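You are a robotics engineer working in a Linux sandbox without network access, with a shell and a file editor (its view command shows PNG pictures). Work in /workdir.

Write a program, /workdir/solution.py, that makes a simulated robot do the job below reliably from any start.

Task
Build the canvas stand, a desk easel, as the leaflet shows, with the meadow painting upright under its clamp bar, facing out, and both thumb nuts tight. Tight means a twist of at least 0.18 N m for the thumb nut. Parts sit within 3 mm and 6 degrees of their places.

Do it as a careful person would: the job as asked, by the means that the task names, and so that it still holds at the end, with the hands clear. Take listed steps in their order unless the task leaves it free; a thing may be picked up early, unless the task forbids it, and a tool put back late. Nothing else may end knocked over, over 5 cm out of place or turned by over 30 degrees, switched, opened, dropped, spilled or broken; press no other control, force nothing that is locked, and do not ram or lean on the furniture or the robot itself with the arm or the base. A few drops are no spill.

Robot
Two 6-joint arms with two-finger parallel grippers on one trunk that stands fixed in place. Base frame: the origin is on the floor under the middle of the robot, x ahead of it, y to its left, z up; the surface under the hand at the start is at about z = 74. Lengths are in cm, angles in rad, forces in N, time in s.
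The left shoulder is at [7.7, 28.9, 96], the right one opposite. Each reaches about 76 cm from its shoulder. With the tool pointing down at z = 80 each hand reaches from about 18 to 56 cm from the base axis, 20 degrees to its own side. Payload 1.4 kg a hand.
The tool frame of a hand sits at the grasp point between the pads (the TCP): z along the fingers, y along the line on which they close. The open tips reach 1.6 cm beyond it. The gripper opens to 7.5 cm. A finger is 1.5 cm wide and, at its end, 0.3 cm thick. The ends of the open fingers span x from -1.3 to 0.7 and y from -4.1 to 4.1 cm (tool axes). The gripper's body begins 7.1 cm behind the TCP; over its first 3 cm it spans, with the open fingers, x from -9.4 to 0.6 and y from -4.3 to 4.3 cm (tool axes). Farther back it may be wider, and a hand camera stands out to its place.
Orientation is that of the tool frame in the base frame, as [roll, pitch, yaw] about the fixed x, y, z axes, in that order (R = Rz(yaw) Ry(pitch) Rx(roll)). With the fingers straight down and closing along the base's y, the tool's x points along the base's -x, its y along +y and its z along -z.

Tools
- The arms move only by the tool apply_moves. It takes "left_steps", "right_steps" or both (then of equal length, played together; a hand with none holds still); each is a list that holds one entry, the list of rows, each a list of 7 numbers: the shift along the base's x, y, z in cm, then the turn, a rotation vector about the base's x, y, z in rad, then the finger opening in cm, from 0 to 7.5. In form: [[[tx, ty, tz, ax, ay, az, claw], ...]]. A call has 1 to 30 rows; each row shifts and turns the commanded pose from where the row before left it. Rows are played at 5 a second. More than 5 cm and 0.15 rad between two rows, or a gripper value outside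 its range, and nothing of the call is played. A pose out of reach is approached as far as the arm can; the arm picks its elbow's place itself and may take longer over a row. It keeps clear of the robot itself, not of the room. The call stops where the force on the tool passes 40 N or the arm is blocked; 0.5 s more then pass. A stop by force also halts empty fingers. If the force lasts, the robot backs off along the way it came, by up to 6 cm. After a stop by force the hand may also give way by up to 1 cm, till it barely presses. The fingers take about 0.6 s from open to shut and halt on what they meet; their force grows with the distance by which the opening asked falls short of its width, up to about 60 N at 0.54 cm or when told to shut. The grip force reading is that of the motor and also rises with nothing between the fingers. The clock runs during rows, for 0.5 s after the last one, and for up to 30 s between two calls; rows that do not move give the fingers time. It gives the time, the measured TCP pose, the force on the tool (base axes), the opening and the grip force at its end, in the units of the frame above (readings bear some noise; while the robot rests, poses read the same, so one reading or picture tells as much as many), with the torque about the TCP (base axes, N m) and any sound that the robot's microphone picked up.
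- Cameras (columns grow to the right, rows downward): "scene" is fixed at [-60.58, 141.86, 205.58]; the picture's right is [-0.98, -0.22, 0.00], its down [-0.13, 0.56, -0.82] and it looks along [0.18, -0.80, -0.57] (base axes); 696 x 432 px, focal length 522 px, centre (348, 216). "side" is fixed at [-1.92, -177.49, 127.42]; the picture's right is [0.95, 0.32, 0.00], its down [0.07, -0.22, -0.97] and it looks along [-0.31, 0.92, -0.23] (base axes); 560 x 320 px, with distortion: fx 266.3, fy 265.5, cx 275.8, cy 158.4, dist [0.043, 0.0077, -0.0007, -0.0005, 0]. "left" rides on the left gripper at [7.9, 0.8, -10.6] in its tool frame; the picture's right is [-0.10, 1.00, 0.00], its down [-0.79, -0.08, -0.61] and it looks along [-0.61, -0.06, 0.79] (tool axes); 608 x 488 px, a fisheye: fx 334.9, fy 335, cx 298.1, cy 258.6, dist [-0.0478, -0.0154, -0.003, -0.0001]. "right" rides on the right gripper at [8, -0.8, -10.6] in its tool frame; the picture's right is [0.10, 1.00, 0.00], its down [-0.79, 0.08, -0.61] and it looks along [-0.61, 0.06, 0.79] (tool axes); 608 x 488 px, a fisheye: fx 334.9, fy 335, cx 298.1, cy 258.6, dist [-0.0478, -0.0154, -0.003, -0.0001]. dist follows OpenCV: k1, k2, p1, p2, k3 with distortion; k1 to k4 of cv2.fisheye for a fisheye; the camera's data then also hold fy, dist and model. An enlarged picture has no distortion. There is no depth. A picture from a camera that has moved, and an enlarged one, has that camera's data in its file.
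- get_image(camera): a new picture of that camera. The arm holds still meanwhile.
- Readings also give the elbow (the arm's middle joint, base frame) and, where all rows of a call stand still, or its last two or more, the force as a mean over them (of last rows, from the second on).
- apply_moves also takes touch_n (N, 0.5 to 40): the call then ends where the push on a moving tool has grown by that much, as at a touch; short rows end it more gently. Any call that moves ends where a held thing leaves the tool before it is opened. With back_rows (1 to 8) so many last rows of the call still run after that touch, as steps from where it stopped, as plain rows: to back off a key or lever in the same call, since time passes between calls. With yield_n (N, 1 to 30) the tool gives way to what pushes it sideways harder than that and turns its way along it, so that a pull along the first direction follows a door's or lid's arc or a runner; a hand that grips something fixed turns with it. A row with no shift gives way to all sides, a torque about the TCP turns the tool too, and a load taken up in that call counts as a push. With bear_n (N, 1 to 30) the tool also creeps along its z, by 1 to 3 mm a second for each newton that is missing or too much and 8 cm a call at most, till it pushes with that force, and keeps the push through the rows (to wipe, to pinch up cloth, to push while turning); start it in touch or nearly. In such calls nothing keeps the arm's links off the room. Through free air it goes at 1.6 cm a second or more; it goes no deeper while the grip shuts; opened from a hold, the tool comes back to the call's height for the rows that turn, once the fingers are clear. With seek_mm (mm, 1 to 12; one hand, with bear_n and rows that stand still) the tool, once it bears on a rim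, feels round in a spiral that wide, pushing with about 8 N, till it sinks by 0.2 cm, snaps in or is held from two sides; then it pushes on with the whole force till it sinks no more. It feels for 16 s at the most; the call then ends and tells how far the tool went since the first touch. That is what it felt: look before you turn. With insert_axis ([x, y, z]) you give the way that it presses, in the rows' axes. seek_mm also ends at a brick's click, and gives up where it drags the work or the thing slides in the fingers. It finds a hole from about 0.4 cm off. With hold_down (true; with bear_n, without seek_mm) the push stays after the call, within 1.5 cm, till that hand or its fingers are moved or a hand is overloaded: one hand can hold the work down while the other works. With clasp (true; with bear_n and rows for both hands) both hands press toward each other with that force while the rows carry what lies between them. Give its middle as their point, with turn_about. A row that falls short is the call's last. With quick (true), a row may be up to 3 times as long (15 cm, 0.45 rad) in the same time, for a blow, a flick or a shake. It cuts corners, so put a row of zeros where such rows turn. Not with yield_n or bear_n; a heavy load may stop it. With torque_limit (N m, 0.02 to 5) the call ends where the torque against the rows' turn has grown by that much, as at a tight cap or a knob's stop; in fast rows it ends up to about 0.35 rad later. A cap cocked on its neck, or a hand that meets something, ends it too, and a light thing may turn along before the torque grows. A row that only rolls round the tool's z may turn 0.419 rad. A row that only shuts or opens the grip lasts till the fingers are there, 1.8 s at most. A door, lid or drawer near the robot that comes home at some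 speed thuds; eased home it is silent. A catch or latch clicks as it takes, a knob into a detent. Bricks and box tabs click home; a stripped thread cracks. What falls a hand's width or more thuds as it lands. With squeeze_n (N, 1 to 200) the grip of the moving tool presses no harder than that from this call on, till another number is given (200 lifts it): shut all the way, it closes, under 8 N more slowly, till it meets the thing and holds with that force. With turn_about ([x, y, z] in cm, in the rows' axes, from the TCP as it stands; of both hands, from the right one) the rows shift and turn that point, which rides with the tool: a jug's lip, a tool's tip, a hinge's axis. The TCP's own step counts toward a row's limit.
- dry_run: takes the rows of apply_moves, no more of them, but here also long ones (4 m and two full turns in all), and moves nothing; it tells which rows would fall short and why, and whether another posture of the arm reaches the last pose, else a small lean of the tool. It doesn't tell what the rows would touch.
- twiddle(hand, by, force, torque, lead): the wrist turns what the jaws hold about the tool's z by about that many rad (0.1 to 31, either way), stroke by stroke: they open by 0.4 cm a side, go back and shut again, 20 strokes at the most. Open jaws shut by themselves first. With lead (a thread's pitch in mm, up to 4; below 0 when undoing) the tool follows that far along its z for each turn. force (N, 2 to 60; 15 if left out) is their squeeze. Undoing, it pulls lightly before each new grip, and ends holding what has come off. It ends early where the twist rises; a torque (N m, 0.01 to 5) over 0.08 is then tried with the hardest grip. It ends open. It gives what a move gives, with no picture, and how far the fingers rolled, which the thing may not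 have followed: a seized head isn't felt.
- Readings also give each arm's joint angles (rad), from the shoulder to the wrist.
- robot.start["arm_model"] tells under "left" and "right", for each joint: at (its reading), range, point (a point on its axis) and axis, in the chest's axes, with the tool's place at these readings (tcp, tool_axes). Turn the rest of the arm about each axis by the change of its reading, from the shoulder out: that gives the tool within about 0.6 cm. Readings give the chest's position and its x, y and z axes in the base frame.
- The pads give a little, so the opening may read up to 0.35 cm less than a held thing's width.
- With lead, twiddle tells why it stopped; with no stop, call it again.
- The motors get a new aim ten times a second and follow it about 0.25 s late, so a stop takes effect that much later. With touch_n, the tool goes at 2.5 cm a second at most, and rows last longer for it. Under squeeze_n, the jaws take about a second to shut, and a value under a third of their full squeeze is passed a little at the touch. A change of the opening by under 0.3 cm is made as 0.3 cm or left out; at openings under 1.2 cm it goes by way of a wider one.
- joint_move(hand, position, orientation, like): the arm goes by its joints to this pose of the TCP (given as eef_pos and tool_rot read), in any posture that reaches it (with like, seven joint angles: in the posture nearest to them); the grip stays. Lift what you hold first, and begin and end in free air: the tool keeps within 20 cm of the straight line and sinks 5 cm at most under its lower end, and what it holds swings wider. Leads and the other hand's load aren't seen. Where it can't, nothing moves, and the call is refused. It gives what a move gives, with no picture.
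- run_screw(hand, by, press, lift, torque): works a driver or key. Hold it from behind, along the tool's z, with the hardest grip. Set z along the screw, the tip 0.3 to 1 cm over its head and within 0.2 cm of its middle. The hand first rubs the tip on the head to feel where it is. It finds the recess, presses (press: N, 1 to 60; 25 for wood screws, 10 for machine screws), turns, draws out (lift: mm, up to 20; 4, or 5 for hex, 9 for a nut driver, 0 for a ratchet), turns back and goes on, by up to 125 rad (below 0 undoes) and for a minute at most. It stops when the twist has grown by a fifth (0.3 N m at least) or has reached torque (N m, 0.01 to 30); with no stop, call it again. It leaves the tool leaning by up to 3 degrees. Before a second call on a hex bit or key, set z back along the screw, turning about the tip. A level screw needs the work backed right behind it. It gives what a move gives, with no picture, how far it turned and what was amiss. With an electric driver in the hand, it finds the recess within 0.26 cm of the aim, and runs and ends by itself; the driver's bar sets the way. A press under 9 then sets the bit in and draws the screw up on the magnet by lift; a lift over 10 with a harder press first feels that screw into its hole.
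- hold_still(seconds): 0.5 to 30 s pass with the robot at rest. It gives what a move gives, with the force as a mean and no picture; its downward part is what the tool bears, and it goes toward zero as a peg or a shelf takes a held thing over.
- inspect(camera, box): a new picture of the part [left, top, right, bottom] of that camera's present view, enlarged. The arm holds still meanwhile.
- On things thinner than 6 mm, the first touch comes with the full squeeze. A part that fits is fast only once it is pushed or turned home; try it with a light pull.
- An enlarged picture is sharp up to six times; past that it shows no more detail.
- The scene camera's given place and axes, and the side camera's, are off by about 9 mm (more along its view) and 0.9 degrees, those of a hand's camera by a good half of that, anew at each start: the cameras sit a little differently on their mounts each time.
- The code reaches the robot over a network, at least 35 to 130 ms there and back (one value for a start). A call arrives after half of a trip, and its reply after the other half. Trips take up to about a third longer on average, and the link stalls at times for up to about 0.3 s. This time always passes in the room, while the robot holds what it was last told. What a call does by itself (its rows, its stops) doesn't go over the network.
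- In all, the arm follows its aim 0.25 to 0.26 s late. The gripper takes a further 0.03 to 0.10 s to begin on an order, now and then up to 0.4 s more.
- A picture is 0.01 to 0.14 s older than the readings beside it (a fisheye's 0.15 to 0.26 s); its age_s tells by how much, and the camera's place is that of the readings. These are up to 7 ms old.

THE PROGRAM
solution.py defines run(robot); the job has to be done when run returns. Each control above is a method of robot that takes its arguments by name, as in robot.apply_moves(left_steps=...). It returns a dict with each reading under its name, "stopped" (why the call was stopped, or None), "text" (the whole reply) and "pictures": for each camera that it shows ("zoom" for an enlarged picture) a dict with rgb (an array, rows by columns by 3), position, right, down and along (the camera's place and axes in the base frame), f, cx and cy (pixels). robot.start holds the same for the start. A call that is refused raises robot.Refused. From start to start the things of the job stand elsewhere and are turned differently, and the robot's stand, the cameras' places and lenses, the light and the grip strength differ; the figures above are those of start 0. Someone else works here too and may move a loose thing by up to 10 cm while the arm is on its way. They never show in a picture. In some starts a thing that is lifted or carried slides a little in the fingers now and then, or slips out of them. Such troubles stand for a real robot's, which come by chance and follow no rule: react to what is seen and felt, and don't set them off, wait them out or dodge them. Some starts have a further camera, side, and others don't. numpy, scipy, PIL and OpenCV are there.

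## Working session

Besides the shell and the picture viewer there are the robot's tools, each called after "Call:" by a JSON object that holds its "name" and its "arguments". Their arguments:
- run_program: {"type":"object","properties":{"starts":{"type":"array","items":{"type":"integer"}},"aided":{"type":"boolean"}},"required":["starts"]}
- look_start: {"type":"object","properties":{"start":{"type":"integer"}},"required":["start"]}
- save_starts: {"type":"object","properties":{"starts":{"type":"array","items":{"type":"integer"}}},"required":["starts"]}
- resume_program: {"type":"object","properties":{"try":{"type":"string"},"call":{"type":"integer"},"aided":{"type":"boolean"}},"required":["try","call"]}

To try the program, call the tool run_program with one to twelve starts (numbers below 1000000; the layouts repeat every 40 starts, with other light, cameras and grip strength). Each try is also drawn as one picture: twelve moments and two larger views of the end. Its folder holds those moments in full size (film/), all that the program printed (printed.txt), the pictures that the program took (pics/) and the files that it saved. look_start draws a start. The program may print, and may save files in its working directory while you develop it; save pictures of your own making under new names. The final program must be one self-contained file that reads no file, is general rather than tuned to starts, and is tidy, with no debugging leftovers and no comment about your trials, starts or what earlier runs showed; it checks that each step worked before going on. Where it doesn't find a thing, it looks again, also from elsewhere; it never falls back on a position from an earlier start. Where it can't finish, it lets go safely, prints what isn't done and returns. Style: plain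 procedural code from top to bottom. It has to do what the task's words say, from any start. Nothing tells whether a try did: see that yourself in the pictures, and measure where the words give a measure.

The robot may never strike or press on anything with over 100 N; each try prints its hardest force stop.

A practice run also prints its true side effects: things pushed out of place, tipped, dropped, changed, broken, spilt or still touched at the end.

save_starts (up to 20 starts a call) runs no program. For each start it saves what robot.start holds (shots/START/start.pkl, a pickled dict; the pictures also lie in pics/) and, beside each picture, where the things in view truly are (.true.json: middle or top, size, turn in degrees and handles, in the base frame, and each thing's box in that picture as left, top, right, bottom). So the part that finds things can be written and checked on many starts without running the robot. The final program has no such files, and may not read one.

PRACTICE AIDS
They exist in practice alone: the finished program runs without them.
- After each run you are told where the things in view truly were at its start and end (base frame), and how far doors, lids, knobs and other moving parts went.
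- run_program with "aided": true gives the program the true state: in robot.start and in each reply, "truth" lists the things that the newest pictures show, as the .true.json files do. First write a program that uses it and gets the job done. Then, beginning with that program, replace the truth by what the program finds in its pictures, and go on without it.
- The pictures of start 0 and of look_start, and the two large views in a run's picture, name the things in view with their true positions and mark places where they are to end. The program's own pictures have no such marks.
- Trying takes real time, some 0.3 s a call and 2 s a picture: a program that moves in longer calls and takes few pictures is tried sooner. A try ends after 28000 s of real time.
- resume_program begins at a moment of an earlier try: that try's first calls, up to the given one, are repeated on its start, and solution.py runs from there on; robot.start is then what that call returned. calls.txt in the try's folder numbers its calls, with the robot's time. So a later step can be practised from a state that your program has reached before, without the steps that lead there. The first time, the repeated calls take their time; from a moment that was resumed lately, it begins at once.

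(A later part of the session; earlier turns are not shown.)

```bash
cd /workdir && cat src/4_estimate.py && cat src/5_vision.py | head -200
```

```text
# ------------------------------------------------------------------------------------ what is where
# One Kalman filter holds the errors of both arms and the poses of all things.  An arm has six rows of
# six: joint offsets, errors of its root and its flange, sag under weight, camera mount, passing drift.

ARM_SLOT = {"left": slice(0, 36), "right": slice(36, 72)}
SLOT = {name: slice(72 + 6 * k, 78 + 6 * k) for k, name in enumerate(KINDS)}
STATE = 72 + 6 * len(KINDS)
DRIFT = np.array([0.0015, 0.0015, 0.002, 0.003, 0.003, 0.003])
SAG = np.array([0, 0.5, 0.7, 9, 6, 0]) * 1e-4
ARM_SPREAD = np.r_[[0.04] * 6, [0.015] * 3, [0.4] * 3, [0.01] * 3, [0.15] * 3,
                   0, 1e-4, 1.5e-4, 5e-4, 5e-4, 8e-4, [0.008] * 3, 0.3, 0.35, 0.6, DRIFT]


def spread(angles, shifts, axes=EYE):
    """Covariance of a pose from its spreads about and along the given axes."""
    A = np.kron(np.eye(2), axes[:3, :3])
    return A @ np.diag(np.r_[np.broadcast_to(angles, 3), np.broadcast_to(shifts, 3)] ** 2) @ A.T


def shifted(covariance, T):
    """A covariance given in the axes of T, in the axes that T is given in."""
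    return adjoint(T) @ covariance @ adjoint(T).T


def table_spread(T, angle, shift):
    """Covariance, in its own axes, of a thing that lies on the table."""
    return spread((0.002, 0.002, angle), (shift, shift, 0.02), inv(T))


def note_joints(hand, joints):
    """Take a new joint reading; the drift fades as the arm moves."""
    arm = S.arm[hand]
    change = np.abs(joints - arm.joints).max()
    keep = np.exp(-change / 0.15) * (0.85 if change > 0 else 1)
    drift = np.arange(STATE)[ARM_SLOT[hand]][30:]
    S.x[drift] *= keep
    S.P[drift] *= keep
    S.P[:, drift] *= keep
    S.P[drift, drift] += (1 - keep ** 2) * DRIFT ** 2
    frames = arm_frames(arm.root, joints)
    masses = ((2, frames[2][:3, 3]), (3, frames[3][:3, 3]), (6, (frames[6] @ at(-3, 0, -12))[:3, 3]))
    arm.joints = joints
    arm.lever = np.array([sum(np.cross(place - frames[k][:3, 3], -Z) @ frames[k][:3, axis]
                              for link, place in masses if link > k) for k, axis in enumerate(JOINT_AXES)])


def true_root(hand):
    return S.arm[hand].root @ nudge(S.x[ARM_SLOT[hand]][6:12])


def true_joints(hand, x=None):
    offsets, _, _, sag, _, drift = (S.x if x is None else x)[ARM_SLOT[hand]].reshape(6, 6)
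    return S.arm[hand].joints + offsets + (SAG + sag) * S.arm[hand].lever + drift


def chain(name, x):
    """World pose of a hand or thing in state x, and how it shifts and turns with that state."""
    if name == "table":
        return EYE, np.zeros((6, STATE))
    if name in HANDS:
        errors = x[ARM_SLOT[name]].reshape(6, 6)
        root = S.arm[name].root @ nudge(errors[1])
        frames = arm_frames(root, true_joints(name, x))
        T = frames[-1] @ nudge(errors[2])
        axes = np.stack([adjoint(F)[:, axis] for F, axis in zip(frames, JOINT_AXES)], 1)
        J = np.zeros((6, STATE))
        J[:, ARM_SLOT[name]] = np.hstack([axes, adjoint(root), adjoint(T), axes * S.arm[name].lever,
                                          np.zeros((6, 6)), axes])
        return T, J
    thing = S.things[name]
    T, J = chain(thing.parent, x)
    T = T @ thing.pose @ nudge(x[SLOT[name]])
    J[:, SLOT[name]] += adjoint(T)
    return T, J


def camera_chain(hand, x):
    T, J = chain(hand, x)
    mount = np.arange(STATE)[ARM_SLOT[hand]][24:30]
    T = T @ S.arm[hand].mount @ nudge(x[mount])
    J[:, mount] += adjoint(T)
    return T, J


def where(name):
    return chain(name, S.x)[0]


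def form_of(name):
    return SHAPES[KINDS.get(name, "fingers")]


def middle_of(name):
    return placed(where(name), form_of(name).middle[None])[0]


def put(name, parent, T, covariance):
    """Start the belief about a thing anew: it is at world pose T and moves with its parent."""
    S.things[name] = SimpleNamespace(parent=parent, pose=inv(where(parent)) @ T, firm=False, trust=2)
    slot = SLOT[name]
    S.x[slot] = S.P[slot] = S.P[:, slot] = 0
    S.P[slot, slot] = covariance


def loosen(name, covariance):
    S.P[SLOT[name], SLOT[name]] += covariance
    S.things[name].firm = False


def retwin(name, twin):
    """Describe a symmetric thing by another of its equal poses."""
    S.things[name].pose = S.things[name].pose @ twin
    A, slot = adjoint(inv(twin)), SLOT[name]
    S.P[slot] = A @ S.P[slot]
    S.P[:, slot] = S.P[:, slot] @ A.T


def forget(name):
    """Count a thing as lost.  One that lay on the table is still kept clear of there, until it is found again."""
    S.last_seen[name] = SimpleNamespace(pose=where(name), parent=S.things[name].parent)
    del S.things[name]


def commit(x, P):
    S.x, S.P = x.copy(), (P + P.T) / 2
    for name, thing in S.things.items():
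        thing.pose = thing.pose @ nudge(S.x[SLOT[name]])
        S.x[SLOT[name]] = 0


def children(parent):
    return [name for name, thing in S.things.items() if thing.parent == parent]


# ------------------------------------------------------------------------------------ pictures

GOOD = 0.45  # a thing counts as seen when this share of its outline is found
OPPONENTS = np.array([[0.2, 0.3, 0.1], [1.0, -1.0, 0.0], [0.4, 0.4, -0.8]], np.float32)


def project(lens, points):
    x, y, z = np.moveaxis(points, -1, 0)
    if lens.get("model") == "fisheye":
        off = np.hypot(x, y) + 1e-9
        angle = np.minimum(np.arctan2(off, z), 1.45)
        gain = angle * np.polyval([*lens["dist"][::-1], 1], angle * angle) / off
    else:
        gain = 1 / np.maximum(z, 1e-3)
    return np.stack([lens["f"] * gain * x + lens["cx"], lens.get("fy", lens["f"]) * gain * y + lens["cy"]], -1) - 0.5


def rays(lens, pixels):
    """Directions, in the camera's axes, of the pixels of a fisheye picture."""
    flat = (pixels + 0.5 - (lens["cx"], lens["cy"])) / lens["f"]
    angle = length(flat)
    for _ in range(8):
        angle = np.minimum(length(flat) / np.polyval([*lens["dist"][::-1], 1], angle * angle), 1.45)
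    return np.concatenate([np.sin(angle)[..., None] * unit(flat), np.cos(angle)[..., None]], -1)


def sample(image, pixels):
    u, v = np.moveaxis(pixels.astype(np.float32), -1, 0)
    return cv2.remap(image, u, v, cv2.INTER_LINEAR, borderMode=cv2.BORDER_REPLICATE)


def cell(pic, pixels):
    """Row and column of the pixels, held inside the picture."""
    rows, columns = pic.cover.shape
    return (np.clip(pixels[..., 1] + 0.5, 0, rows - 1).astype(int),
            np.clip(pixels[..., 0] + 0.5, 0, columns - 1).astype(int))


def robot_cover(lens, camera):
    """For each pixel the distance from which on the robot or the picture's border hides things."""
    rows, columns = lens["rgb"].shape[:2]
    cover = np.full((rows, columns), 1e3, np.float32)
    centres = np.vstack([ball_centres(h, true_joints(h), S.arm[h].opening) for h in HANDS])
    centres, radii = placed(inv(camera), centres), np.tile(BALL_RADII, 2) + 0.3
    spots = project(lens, centres)
    sizes = length(project(lens, centres + radii[:, None] * unit(np.cross(centres, Z + 0.01 * X))) - spots)
    for k in np.argsort(-length(centres)):
        if centres[k, 2] > radii[k] and np.abs(spots[k]).max() < 5000:
            cv2.circle(cover, tuple(spots[k].astype(int)), int(min(sizes[k], 3000)),
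                       float(length(centres[k]) - radii[k] / 2), -1)
    cv2.rectangle(cover, (0, 0), (columns - 1, rows - 1), 0, 6)
    if lens.get("model") == "fisheye":
        v, u = np.ogrid[:rows, :columns]
        cover[np.hypot(u - lens["cx"], v - lens["cy"]) > 0.95 * lens["f"]] = 0
    return cover


def table_grey(lens, camera, tones):
    """The commonest colour where the middle of the table must be."""
    x, y = grid(np.arange(38, 62, 0.5), np.arange(-45, 45, 0.5))
    pixels = project(lens, placed(inv(camera), np.stack([x, y, TABLE_Z + 0 * x], -1)))
    pixels = pixels[(np.abs(pixels - (304, 160)) < (270, 150)).all(1)]
    found = sample(tones, pixels[None])[0]
    found = found[found[:, 0] > np.percentile(found[:, 0], 25)][::3]
    alike = length(found[:, None, 1:] - found[None, :, 1:]) < 0.07
    plain = np.exp(-(found[:, 2] / 0.6) ** 2)
    return np.median(found[alike[np.argmax(alike.sum(1) * plain)]], 0)


def prepare(hand, lens):
    """A picture with all that the searches and fits need of it."""
    arm, camera = S.arm[hand], camera_chain(hand, S.x)[0]
    whole = lens.get("model") == "fisheye"
    zoom = 1.0 if whole else float(np.clip(lens["f"] / 335, 1, 2.5))
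    rgb = lens["rgb"].astype(np.float32)
    logs = np.log(cv2.GaussianBlur(rgb, (0, 0), 1.0 * zoom) + 6)
    tones = np.dstack([logs[..., 1], logs[..., 0] - logs[..., 1], logs[..., 1] - logs[..., 2]])
    if arm.grey is None:
        arm.grey = table_grey(lens, camera, tones)
    tones -= arm.grey
    odds = np.stack([np.exp(-0.5 * (((tones - np.float32(mean)) / np.float32(width)) ** 2).sum(-1))
                     for mean, width in COLOURS.values()])
    odds /= odds.sum(0) + 0.004
    ridge = tones[..., 0] - cv2.GaussianBlur(tones[..., 0], (0, 0), 5 * zoom)
    pale = np.clip(ridge / 0.12, 0, 1) * (odds[0] + odds[CLASSES.index("paper")])
    balance = np.exp([-arm.grey[1], 0, arm.grey[2]]).astype(np.float32)
    return SimpleNamespace(hand=hand, lens=lens, whole=whole, zoom=zoom, cover=robot_cover(lens, camera), grain=None,
                           odds=np.concatenate([odds, pale[None], np.full_like(pale, 0.5)[None]]),
                           image=(cv2.GaussianBlur(rgb, (0, 0), 0.6 * zoom) * balance) @ OPPONENTS.T)


def outline(form, T, pick):
    """For poses T in the camera's axes: which edge samples show, whether on the silhouette, and their
    places and outward directions in the thing's axes."""
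    view = unit(inv(T)[:, None, :3, 3] - form.centre[pick])
    first, second = dot(view, form.face[pick]) > 0, dot(view, form.other[pick]) > 0
    pose, k = np.nonzero((first != second) | (first & (form.radius[pick] < 0.2) & (len(T) == 1)))
    rim, view, k = (first != second)[pose, k], view[pose, k], pick[k]
    across = unit(np.cross(form.tangent[k], view))
    across *= np.sign(dot(across, form.out[k]) + 1e-9)[:, None]
    points = form.centre[k] + form.radius[k, None] * np.where(rim[:, None], across, form.out[k])
    return pose, k, rim, points, across


def contrast(pic, form, T, stride=1):
    """How well each pose lays the thing's silhouette on a patch of its colour, and the samples in view."""
    pose, k, rim, points, across = outline(form, T, np.nonzero(form.colour < len(CLASSES) - 1)[0][::stride])
    pose, k, points, across = pose[rim], k[rim], points[rim], across[rim] * length(form.out[k[rim]])[:, None]
    R = T[pose, :3, :3]
    points, across = (R @ points[..., None])[..., 0] + T[pose, :3, 3], (R @ across[..., None])[..., 0]
    inner, outer = cell(pic, project(pic.lens, points - 0.22 * across)), cell(pic, project(pic.lens, points + 0.45 * across))
    shown = (np.minimum(pic.cover[inner], pic.cover[outer]) > length(points)) & (points[:, 2] > 0)
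    colour = form.colour[k]
    value = pic.odds[(colour, *inner)] * (1 - pic.odds[(colour, *outer)]) * (0.6 + 0.4 * pic.odds[(0, *outer)])
    count = np.bincount(pose, shown, len(T))
    return np.bincount(pose, value * shown, len(T)) / (count + 0.3 * (np.bincount(pose, None, len(T)) - count) + 1), count


def sharpness(pic, form, T):
    """How well each pose lays the thing's silhouette along edges of the picture, whatever their colours."""
    if pic.grain is None:
        across, down = (cv2.Sobel(pic.image, -1, *order) / (pic.image[..., :1] + 15) for order in ((1, 0), (0, 1)))
        grain = np.dstack([dot(across, across), 2 * dot(across, down), dot(down, down)])
        pic.grain = cv2.GaussianBlur(grain / (grain[..., :1] + grain[..., 2:] + 0.05 / pic.zoom ** 2), (0, 0), 1.5 * pic.zoom)
    pose, _, rim, points, across = outline(form, T, np.nonzero(length(form.out) < 1.1)[0])
    pose, points, across = pose[rim], placed(T[pose[rim]], points[rim, None])[:, 0], rotated(T[pose[rim]], across[rim, None])[:, 0]
    pixels = project(pic.lens, points)
    (u, v), spots = unit(project(pic.lens, points + 0.01 * across) - pixels).T, cell(pic, pixels)
    value = dot(pic.grain[spots], np.stack([u * u, u * v, v * v], -1)) * (pic.cover[spots] > length(points))
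    return np.bincount(pose, value, len(T)) / (np.bincount(pose, None, len(T)) + 1)


def scenery(x):
    """All solids of the known things, in the world."""
    names = list(S.things)
    return (np.concatenate([chain(n, x)[0] @ form_of(n).poses for n in names]),
            np.concatenate([form_of(n).half - 0.3 * form_of(n).corner[:, None] * (1, 1, 0) for n in names]))


def hidden(solids, eye, points):
    """Which points lie behind a solid, seen from the eye."""
    poses, half = inv(solids[0]), np.maximum(solids[1][:, None] - 0.06, 0.01)
    start = placed(poses, eye[None])
    way = placed(poses, points) - start + 1e-9
    near, far = (-half - start) / way, (half - start) / way
    enter, leave = np.minimum(near, far).max(-1), np.maximum(near, far).min(-1)
    return ((enter < leave) & (enter < 1) & (leave > 0)).any(0)


def find_edges(pic, name, x, span, solids):
    """Look across each visible edge sample for the edge in the picture, up to span pixels off."""
    form, T, camera = form_of(name), chain(name, x)[0], camera_chain(pic.hand, x)[0]
    pick = np.nonzero((length(form.out) < 1.1) & ((name in KINDS) | (form.colour < len(CLASSES) - 1)))[0]
    _, k, rim, points, across = outline(form, (inv(camera) @ T)[None], pick)
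    seen = placed(inv(camera) @ T, points)
    pixels = project(pic.lens, seen)
    shown = (seen[:, 2] > 1) & (length(seen) > 7.5)
    if name in KINDS:
        shown &= pic.cover[cell(pic, pixels)] > length(seen)
        shown[shown] = ~hidden(solids, camera[:3, 3], placed(T, (points + 0.05 * across)[shown]))
    if (shown & rim).sum() < 6:
        return None
    share = shown[rim].mean()
    k, rim, points, across, seen, pixels = (a[shown] for a in (k, rim, points, across, seen, pixels))
    along = unit(project(pic.lens, seen + 0.01 * rotated(inv(camera) @ T, form.tangent[k])) - pixels)
    normal = along[:, ::-1] * (1, -1)
    normal *= np.sign(dot(normal, project(pic.lens, seen + 0.01 * rotated(inv(camera) @ T, across)) - pixels))[:, None]
    offsets = np.arange(-span - 1, span + 1.1, 0.5)
    track = pixels[:, None] + pic.zoom * offsets[:, None] * normal[:, None]
    profile = sum(sample(pic.image, track + pic.zoom * aside * along[:, None]) for aside in (-1.5, 0, 1.5)) / 3
    slope = length(profile[:, 2:] - profile[:, :-2]) / (profile[..., :1].mean(1) + 15)
    colour, reach = form.colour[k, None], 2 * pic.zoom * normal[:, None]
    agree = pic.odds[(colour, *cell(pic, track - reach))] * (1 - 0.7 * pic.odds[(colour, *cell(pic, track + reach))])
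    agree = np.where(rim[:, None], agree, 0.3)[:, 2:-2]
    peak = (slope[:, 1:-1] >= slope[:, 2:]) & (slope[:, 1:-1] > slope[:, :-2])
    score = peak * np.sqrt(slope[:, 1:-1]) * (0.25 + agree) * np.exp(-(offsets[2:-2] / span) ** 2)
    best, each = score.argmax(1), np.arange(len(k))
    before, top, after = (slope[each, best + d] for d in range(3))
    offset = offsets[best + 2] + 0.25 * (before - after) / np.minimum(before - 2 * top + after, -1e-9)
    weight = peak[each, best] * np.clip((top - 0.02) / 0.05, 0, 1) * np.where(rim, 1, 0.4)
    return SimpleNamespace(k=k, rim=rim, points=points, normal=normal, weight=weight, agree=agree[each, best],
                           target=pixels + pic.zoom * offset[:, None] * normal, offset=offset, shown=share)


def relative_chain(pic, name, x):
    """A thing's pose in the camera's axes, and its step in its own axes for a change of the state."""
    T, J = chain(name, x)
    camera, K = camera_chain(pic.hand, x)
    return inv(camera) @ T, adjoint(inv(T)) @ (J - K)


def edge_information(pic, name, T, edges, softness):
    """Normal equations of one thing's edge misfits for a step of that thing, blunted by what no picture can tell.
    The leaflet's border is faint against a wall, so it is given little say."""
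    pixels = project(pic.lens, placed(T, edges.points))
    slopes = np.stack([dot(project(pic.lens, placed(T, edges.points + 1e-3 * e)) - pixels, edges.normal) / 1e-3
                       for e in np.eye(3)], 1)
    A, misfit = np.hstack([np.cross(edges.points, slopes), slopes]), dot(edges.target - pixels, edges.normal)
    noise = np.hypot(0.7 * pic.zoom, 0.04 * length(slopes))
    weight = edges.weight / noise ** 2 / (1 + (misfit / (softness * noise)) ** 2) ** 2
```

```bash
cd /workdir && cat src/5_vision.py | tail -n +201; cat src/7_motion.py
```

```text
    info, pull = A.T @ (A * weight[:, None]), A.T @ (weight * misfit)
    floor = spread(0.04, 1.0) if name == "leaflet" else spread(0.002, 0.02)
    blunt = np.linalg.inv(np.eye(6) + info @ shifted(floor, at(*form_of(name).middle)))
    return blunt @ info, blunt @ pull


def fit(pic, names, x, spans=(7, 5, 3, 2, 2)):
    """Adjust the state so that the things' edges lie on the picture's.  Returns the state, its
    covariance, and for each thing in view the share of its silhouette that was found."""
    P, found = S.P, {}
    for span in spans:
        solids = scenery(x) if S.things else None
        found = {name: find_edges(pic, name, x, span, solids) for name in names}
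        found = {name: edges for name, edges in found.items() if edges is not None}
        for softness in (0.8 * span, 0.4 * span + 0.7) if found else ():
            H, info, pull = [], np.zeros((6 * len(found),) * 2), []
            for k, (name, edges) in enumerate(found.items()):
                T, J = relative_chain(pic, name, x)
                info[6 * k:6 * k + 6, 6 * k:6 * k + 6], b = edge_information(pic, name, T, edges, softness)
                H.append(J)
                pull.append(b)
            H = np.vstack(H)
            gain = S.P @ H.T @ np.linalg.inv(np.eye(len(H)) + info @ H @ S.P @ H.T)
            step = S.x - x + gain @ (np.concatenate(pull) + info @ H @ (x - S.x))
            x = x + step / max(1, np.abs((H @ step).reshape(-1, 6) / (0.1, 0.1, 0.1, 2, 2, 2)).max())
            P = S.P - gain @ info @ H @ S.P
    return x, P, {name: support(edges) for name, edges in found.items()}


def support(edges):
    good = (np.abs(edges.offset) < 1.3) * edges.weight * np.clip(edges.agree / 0.15, 0, 1)
    return good[edges.rim].sum() / (edges.rim.sum() + 2)


def explore(pic, names, P, x):
    """Random search, within the covariance P, for the state that best lays the things on their colours."""
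    values, axes = np.linalg.eigh(P)
    root = (axes * np.sqrt(np.maximum(values, 0))).T
    chains = [(form_of(name), *relative_chain(pic, name, x)) for name in names]
    elite = np.zeros((1, STATE))
    for scale in (1.3, 0.6, 0.3, 0.15, 0.07):
        trials = elite[S.random.integers(len(elite), size=700)] + scale * S.random.normal(size=(700, STATE)) @ root
        trials = np.vstack([elite, trials])
        score = 0
        for form, T, J in chains:
            poses = nudge(trials @ (adjoint(T) @ J).T) @ T if len(names) > 1 else T @ nudge(trials @ J.T)
            score = score + contrast(pic, form, poses, 3 if len(names) > 1 else 1)[0] * np.sqrt(form.reach)
        if len(names) == 1 and S.things[names[0]].parent in HANDS:
            score = score + 2 * sharpness(pic, form, poses) * np.sqrt(form.reach)
        elite = trials[np.argsort(-score)[:int(2 + 10 * scale)]]
    return x + elite[0]


def doubt(pic, name, P):
    """By how many pixels the thing may be off in the picture."""
    T, J = relative_chain(pic, name, S.x)
    form = form_of(name)
    points = form.skin[::7]
    G = np.concatenate([-skew(points), np.tile(np.eye(3), (len(points), 1, 1))], -1) @ J
    return 335 * np.mean(np.sqrt(dot(G @ P, G).sum(-1)) / length(placed(T, points)))


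def shown_share(pic, name):
    """The share of a thing's outline that should show in the picture."""
    edges = find_edges(pic, name, S.x, 2, scenery(S.x))
    return 0 if edges is None else edges.shown


def track(pic, names):
    """Fit some things together and take over what those with enough support tell."""
    start = S.x
    x, P, shares = fit(pic, names, start)
    if names and sum(shares.values()) < 0.85 * len(names) and np.median([doubt(pic, name, S.P) for name in names]) > 4.5:
        guess = explore(pic, names, S.P, S.x)
        other = fit(pic, names, guess)
        if sum(other[2].values()) > sum(shares.values()) + 0.03 * len(names):
            start, (x, P, shares) = guess, other
    good = [name for name in shares if shares[name] > GOOD]
    if good and len(good) < len(shares):
        x, P, _ = fit(pic, good, start)
    if good:
        commit(x, P)
    for name in good:
        S.things[name].firm = True
    return shares


def slack(name):
    """Covariance of what may have happened to a thing unseen."""
    if S.things[name].parent in HANDS:
        return shifted(spread((0.01, 0.15, 0.01), (0.5, 0.03, 0.5)), inv(S.things[name].pose) @ at(*PAD))
    return table_spread(where(name), 0.12, 1.0)


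def pooled(shares, sizes):
    """The support of several things taken as one."""
    return sum(shares.get(name, 0) * size for name, size in sizes.items()) / sum(sizes.values())


def regain(pic, name, sizes):
    """Look for a thing, with what it carries, in a wider range round its place; only a clear find is kept."""
    before, laden = deepcopy((S.x, S.P, S.things)), bool(children(name))
    loosen(name, slack(name) * min(1 + laden * (2 - S.things[name].trust), 5) ** 2)
    shares = track(pic, list(sizes))
    if pooled(shares, sizes) > (0.55 if len(sizes) > 2 else 0.65):
        return shares
    S.x, S.P, S.things = before
    return {}


def absorb(pic):
    """Bring the belief in line with a picture.  Returns the support of each thing that should show."""
    due = {name: find_edges(pic, name, S.x, 2, scenery(S.x)) for name in S.things}
    groups = {name: {part: due[part].rim.sum() for part in [name] + children(name) if due[part]}
              for name in S.things if S.things[name].parent != "base"}
    shares = track(pic, [part for name, group in groups.items() if S.things[name].firm for part in group])
    for name, group in groups.items():
        if group and not S.things[name].firm:
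            shares.update(track(pic, list(group)))
        if name in shares and (S.things[name].parent != OTHER[pic.hand] or (pic.whole and form_of(name).reach > 4)):
            if pooled(shares, group) < GOOD and (due[name].shown > 0.35 or sum(group.values()) > 120):
                shares.update(regain(pic, name, group))
            shares[name] = max(shares.get(name, 0), pooled(shares, group))
    return shares


def claimed(pic, names):
    """Mask of the pixels that these things fill."""
    mask, camera = np.zeros(pic.cover.shape, np.uint8), inv(camera_chain(pic.hand, S.x)[0])
    for name in names:
        form = form_of(name)
        for T, half in zip(camera @ where(name) @ form.poses, form.half):
            cuts = [np.linspace(-h, h, int(h / 4) + 2) for h in half + 0.1]
            for a, b, c in zip(*grid(*(range(len(cut) - 1) for cut in cuts))):
                corners = placed(T, np.stack(grid(cuts[0][a:a + 2], cuts[1][b:b + 2], cuts[2][c:c + 2]), -1))
                if corners[:, 2].min() > 1:
                    cv2.fillConvexPoly(mask, cv2.convexHull(project(pic.lens, corners).astype(np.int32)), 1)
    return mask > 0


def likeliest(pic, name, lie):
    """Score and pose on the table that best suit a thing which may lie, that way up, anywhere in the picture."""
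    form, camera = form_of(name), camera_chain(pic.hand, S.x)[0]
    colour = np.bincount(form.colour[form.colour < len(CLASSES) - 1]).argmax()
    taken = claimed(pic, set(S.things) - {name, *children(name)})
    pixels = np.argwhere((pic.odds[colour] > 0.5) & (pic.cover > 100) & ~taken)[:, ::-1]
    if len(pixels) < 10:
        return 0, None
    count = min(30000, 40 * len(pixels))
    sight = rotated(camera, rays(pic.lens, pixels[S.random.integers(len(pixels), size=count)].astype(float)))
    yaw = S.random.uniform(-PI, PI, count)
    poses = turn(2, yaw / 5 - PI / 2 if name == "leaflet" else yaw) @ lie
    anchors = (form.centre - 0.25 * form.out)[form.colour == colour]
    anchors = anchors[S.random.integers(len(anchors), size=(2, count))]
    anchors = anchors[0] + (anchors[1] - anchors[0]) * S.random.uniform(0, name not in ("cup", "painting"), (count, 1))
    anchors = placed(poses, anchors[:, None])[:, 0]
    spots = camera[:3, 3] + sight * ((anchors[:, 2] - camera[2, 3]) / np.minimum(sight[:, 2], -1e-3))[:, None] - anchors
    poses = (at(spots[:, 0], spots[:, 1]) @ poses)
    poses = poses[table_margin(placed(poses, form.middle[None])[:, 0]) > (-15 if name == "leaflet" else -2)]
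    for keep, stride, jitter in ((150, 3, 0), (40, 2, 0.08), (20, 2, 0.04), (10, 1, 0.02), (1, 1, 0.01)):
        if not len(poses):
            return 0, None
        if jitter:
            poses = np.repeat(poses, 1500 // len(poses), 0)
            dx, dy, yaw = jitter * S.random.normal(size=(3, len(poses))) * (np.arange(len(poses)) % 10 > 0)
            middles = at(*placed(poses, form.middle[None])[:, 0].T)
            poses = middles @ at(dx * (2 + form.reach), dy * (2 + form.reach)) @ turn(2, yaw) @ inv(middles) @ poses
        score = contrast(pic, form, inv(camera) @ poses, stride)[0]
        score *= ~taken[cell(pic, project(pic.lens, placed(inv(camera) @ poses, form.middle[None])[:, 0]))]
        order = np.argsort(-score)[:keep]
        poses, score = poses[order], score[order]
    return score[0], poses[0]


def evidence(pic, name, x):
    """By how much a thing's edges that are found in the picture, inner ones too, outweigh those that are not."""
    edges = find_edges(pic, name, x, 2, scenery(x))
    return np.sum(np.exp(-(edges.offset / 0.9) ** 2) * edges.weight / np.where(edges.rim, 1, 0.4) - 0.4) if edges else -np.inf


def settle(pic, name, guesses):
    """Fit a thing on the table from rough poses, and from their look-alike turns; keep the best if it is good."""
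    form, before, fits = form_of(name), (S.x.copy(), S.P.copy(), dict(S.things)), []
    for guess in guesses + [T @ form.flip for T in guesses if form.flip is not None]:
        put(name, "table", guess, table_spread(guess, 0.5, 10))
        x, P, shares = fit(pic, [name], S.x, (9, 7, 5, 3, 3, 2, 2))
        if shares.get(name, 0) > 0.55 and (form.reach > 4 or shown_share(pic, name) > 0.7):
            fits.append((evidence(pic, name, x) if len(guesses) > 1 else shares[name], x, P, S.things[name]))
    S.x, S.P, S.things = before
    if fits:
        _, x, P, S.things[name] = max(fits, key=lambda found: found[0])
        S.things[name].firm, S.things[name].trust = True, 0
        commit(x, P)
    return bool(fits)


def discover(pic, name):
    """Search the whole picture for a thing on the table; one that has been handled may lie any way up."""
    lies = form_of(name).lies if name in S.handled else [at(z=REST_FLOOR * (name == "painting")) @ form_of(name).lies[0]]
    found = settle(pic, name, [T for score, T in (likeliest(pic, name, lie) for lie in lies) if score > 0.25])
    if found and name in S.handled:
        S.tumbled.add(name)
    return found
# ------------------------------------------------------------------------------------ moving and looking

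def note(reply):
    S.reply = reply
    for hand in HANDS:
        if hand + "_joint angles" in reply:
            note_joints(hand, read_joints(reply, hand))
            S.arm[hand].opening = reply[hand + "_grip_width"]
    return reply


def check_holds():
    for hand in HANDS:
        for name in children(hand):
            if S.arm[hand].opening < S.arm[hand].hold - 0.6:
                forget(name)
                raise Trouble(f"the {name} left the fingers")


def play(hand, steps, **options):
    """Play rows of shift and turn.  Returns why they were cut short, or None."""
    rows = [[float(v) for v in (*step, S.arm[hand].claw)] for step in steps]
    for first in range(0, len(rows), 30):
        reply = note(S.robot.apply_moves(**{hand + "_steps": [rows[first:first + 30]]}, **options))
        stopped = reply["stopped"] or ("the arm touched something" if "leant on" in reply["text"] else None)
        if stopped and children(hand):
            note(S.robot.hold_still(seconds=0.5))
        check_holds()
        if stopped:
            return stopped
    return None


def follow(hand, path, pace=1.0, **options):
    """Move through true joint waypoints, counted from where the arm is; pace 1 is 3 cm a row."""
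    arm, path = S.arm[hand], np.vstack([true_joints(hand), path])
    way = np.vstack([np.linspace(a, b, int(np.abs(b - a).max() / 0.01) + 2) for a, b in zip(path, path[1:])])
    way += arm.joints - path[0]
    poses = arm_frames(arm.root, way)[-1]
    far, angle = apart(poses[:-1], poses[1:])
    effort = np.r_[0, np.cumsum(np.maximum.reduce([far / 3, angle / 0.1, np.abs(np.diff(way, axis=0)).max(1) / 0.12]))]
    count = int(effort[-1] / pace) + 1
    speeds = np.r_[0.4, 0.7, np.ones(count - 1), 0.6, 0.3] if count > 3 else np.ones(count)
    marks = np.r_[0, np.cumsum(speeds)] / speeds.sum() * effort[-1]
    poses = arm_frames(arm.root, np.stack([np.interp(marks, effort, angles) for angles in way.T], 1))[-1]
    steps = np.hstack([np.diff(poses[:, :3, 3], axis=0), step_of(poses[1:] @ inv(poses[:-1]))[:, :3]])
    return play(hand, np.vstack([steps, np.zeros((1 + (count > 3), 6))]), **options)


def straight(hand, goal, pace=0.5, start=None, **options):
    """One straight move of the tool toward a true pose, reckoned from where it is or from a given start."""
    start = where(hand) if start is None else start
    far, angle = apart(start, goal)
    joints, room = reach(hand, between(start, goal, np.linspace(0, 1, int(max(far, 20 * angle)) + 2)))
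    if room.min() < min(room[0], 0) - 0.06:
        raise Trouble(f"the {hand} hand cannot reach there")
    return follow(hand, joints[1:] - joints[0] + true_joints(hand), pace, **options)


def glide(hand, goal, pace=0.5, within=0.15, tries=3, tip=ZERO):
    """Move straight to a pose and trim what the soft joints leave over; tip is the point that counts."""
    for _ in range(tries):
        stopped = straight(hand, goal, pace)
        far, angle = apart(where(hand) @ at(*tip), goal @ at(*tip))
        if stopped:
            raise Trouble(f"the {hand} hand was stopped: {stopped}")
        if far < within and angle < 0.003 + within / 12:
            break
    return far


def travel(hand, goal, pace=1.0):
    """Go to true joint angles by a free way; the other arm makes room if it has to."""
    other = OTHER[hand]
    for attempt in range(4):
        blocked = mutual_gap(hand, np.linspace(true_joints(hand), goal, 12), true_joints(other)).min() < 5
        crossed = SIDE[hand] * (true_frames(hand, goal)[-1] - where(other))[1, 3] < 0
        if (blocked or crossed or attempt) and not children(other) and np.abs(true_joints(other) - HOME[other]).max() > 0.2:
            way = route(other, HOME[other])
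            if way is not None:
                follow(other, way, 1.3)
        way = route(hand, goal, 2.5 if attempt < 2 else 1.2)
        if way is not None:
            stopped = follow(hand, way, pace if children(hand) else 1.3)
            for name in children(hand):
                loosen(name, slack(name) / 4)
            if np.abs(true_joints(hand) - goal).max() < 0.12:
                return
            if stopped:
                raise Trouble(f"the {hand} hand was stopped: {stopped}")
    raise Trouble(f"no free way was found for the {hand} hand")


def set_claw(hand, opening, squeeze=200):
    S.arm[hand].claw = float(np.clip(opening, 0, 7.5))
    play(hand, np.zeros((1, 6)), squeeze_n=squeeze)


def snap(hand, focus=None, radius=None):
    """A picture from a hand's camera; with a focus, an enlarged one of the ball round that point."""
    if focus is None:
        return prepare(hand, S.robot.get_image(camera=hand)["pictures"][hand])
    lens, seen = S.robot.start["pictures"][hand], placed(inv(camera_chain(hand, S.x)[0]), focus[None])[0]
    half = int(np.clip(lens["f"] * radius / length(seen), 50, 200))
    u, v = np.clip(project(lens, seen), half, np.array(lens["rgb"].shape[1::-1]) - half - 1).astype(int).tolist()
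    return prepare(hand, S.robot.inspect(camera=hand, box=[u - half, v - half, u + half, v + half])["pictures"]["zoom"])


def chart_table(pic):
    """Add what a picture shows of the table top to its map."""
    seen = placed(inv(camera_chain(pic.hand, S.x)[0]), S.floor)
    spots = cell(pic, project(pic.lens, seen))
    shown = (pic.cover[spots] > 100) & (seen[:, 2] > 0) & ~claimed(pic, S.things)[spots]
    S.grey_votes += shown * (pic.odds[0][spots] - 0.6)


def table_margin(points):
    """How far points lie inside the table's outline."""
    top = cv2.morphologyEx((S.grey_votes > 0.1).reshape(MAP_CELLS).astype(np.uint8), cv2.MORPH_OPEN, np.ones((5, 5)))
    patch = cv2.connectedComponents(top)[1].ravel()
    inside = S.floor[np.isin(patch, patch[(patch > 0) & (np.abs(S.floor[:, :2] - (50, 0)) < (12, 45)).all(1)]), :2]
    corners = cv2.convexHull(inside.astype(np.float32))[:, 0]
    inward = unit(np.roll(corners, -1, 0) - corners)[:, ::-1] * (-1, 1)
    return (points[..., :2] @ inward.T - dot(corners, inward)).min(-1)


MAP_CELLS = (85, 151)
```

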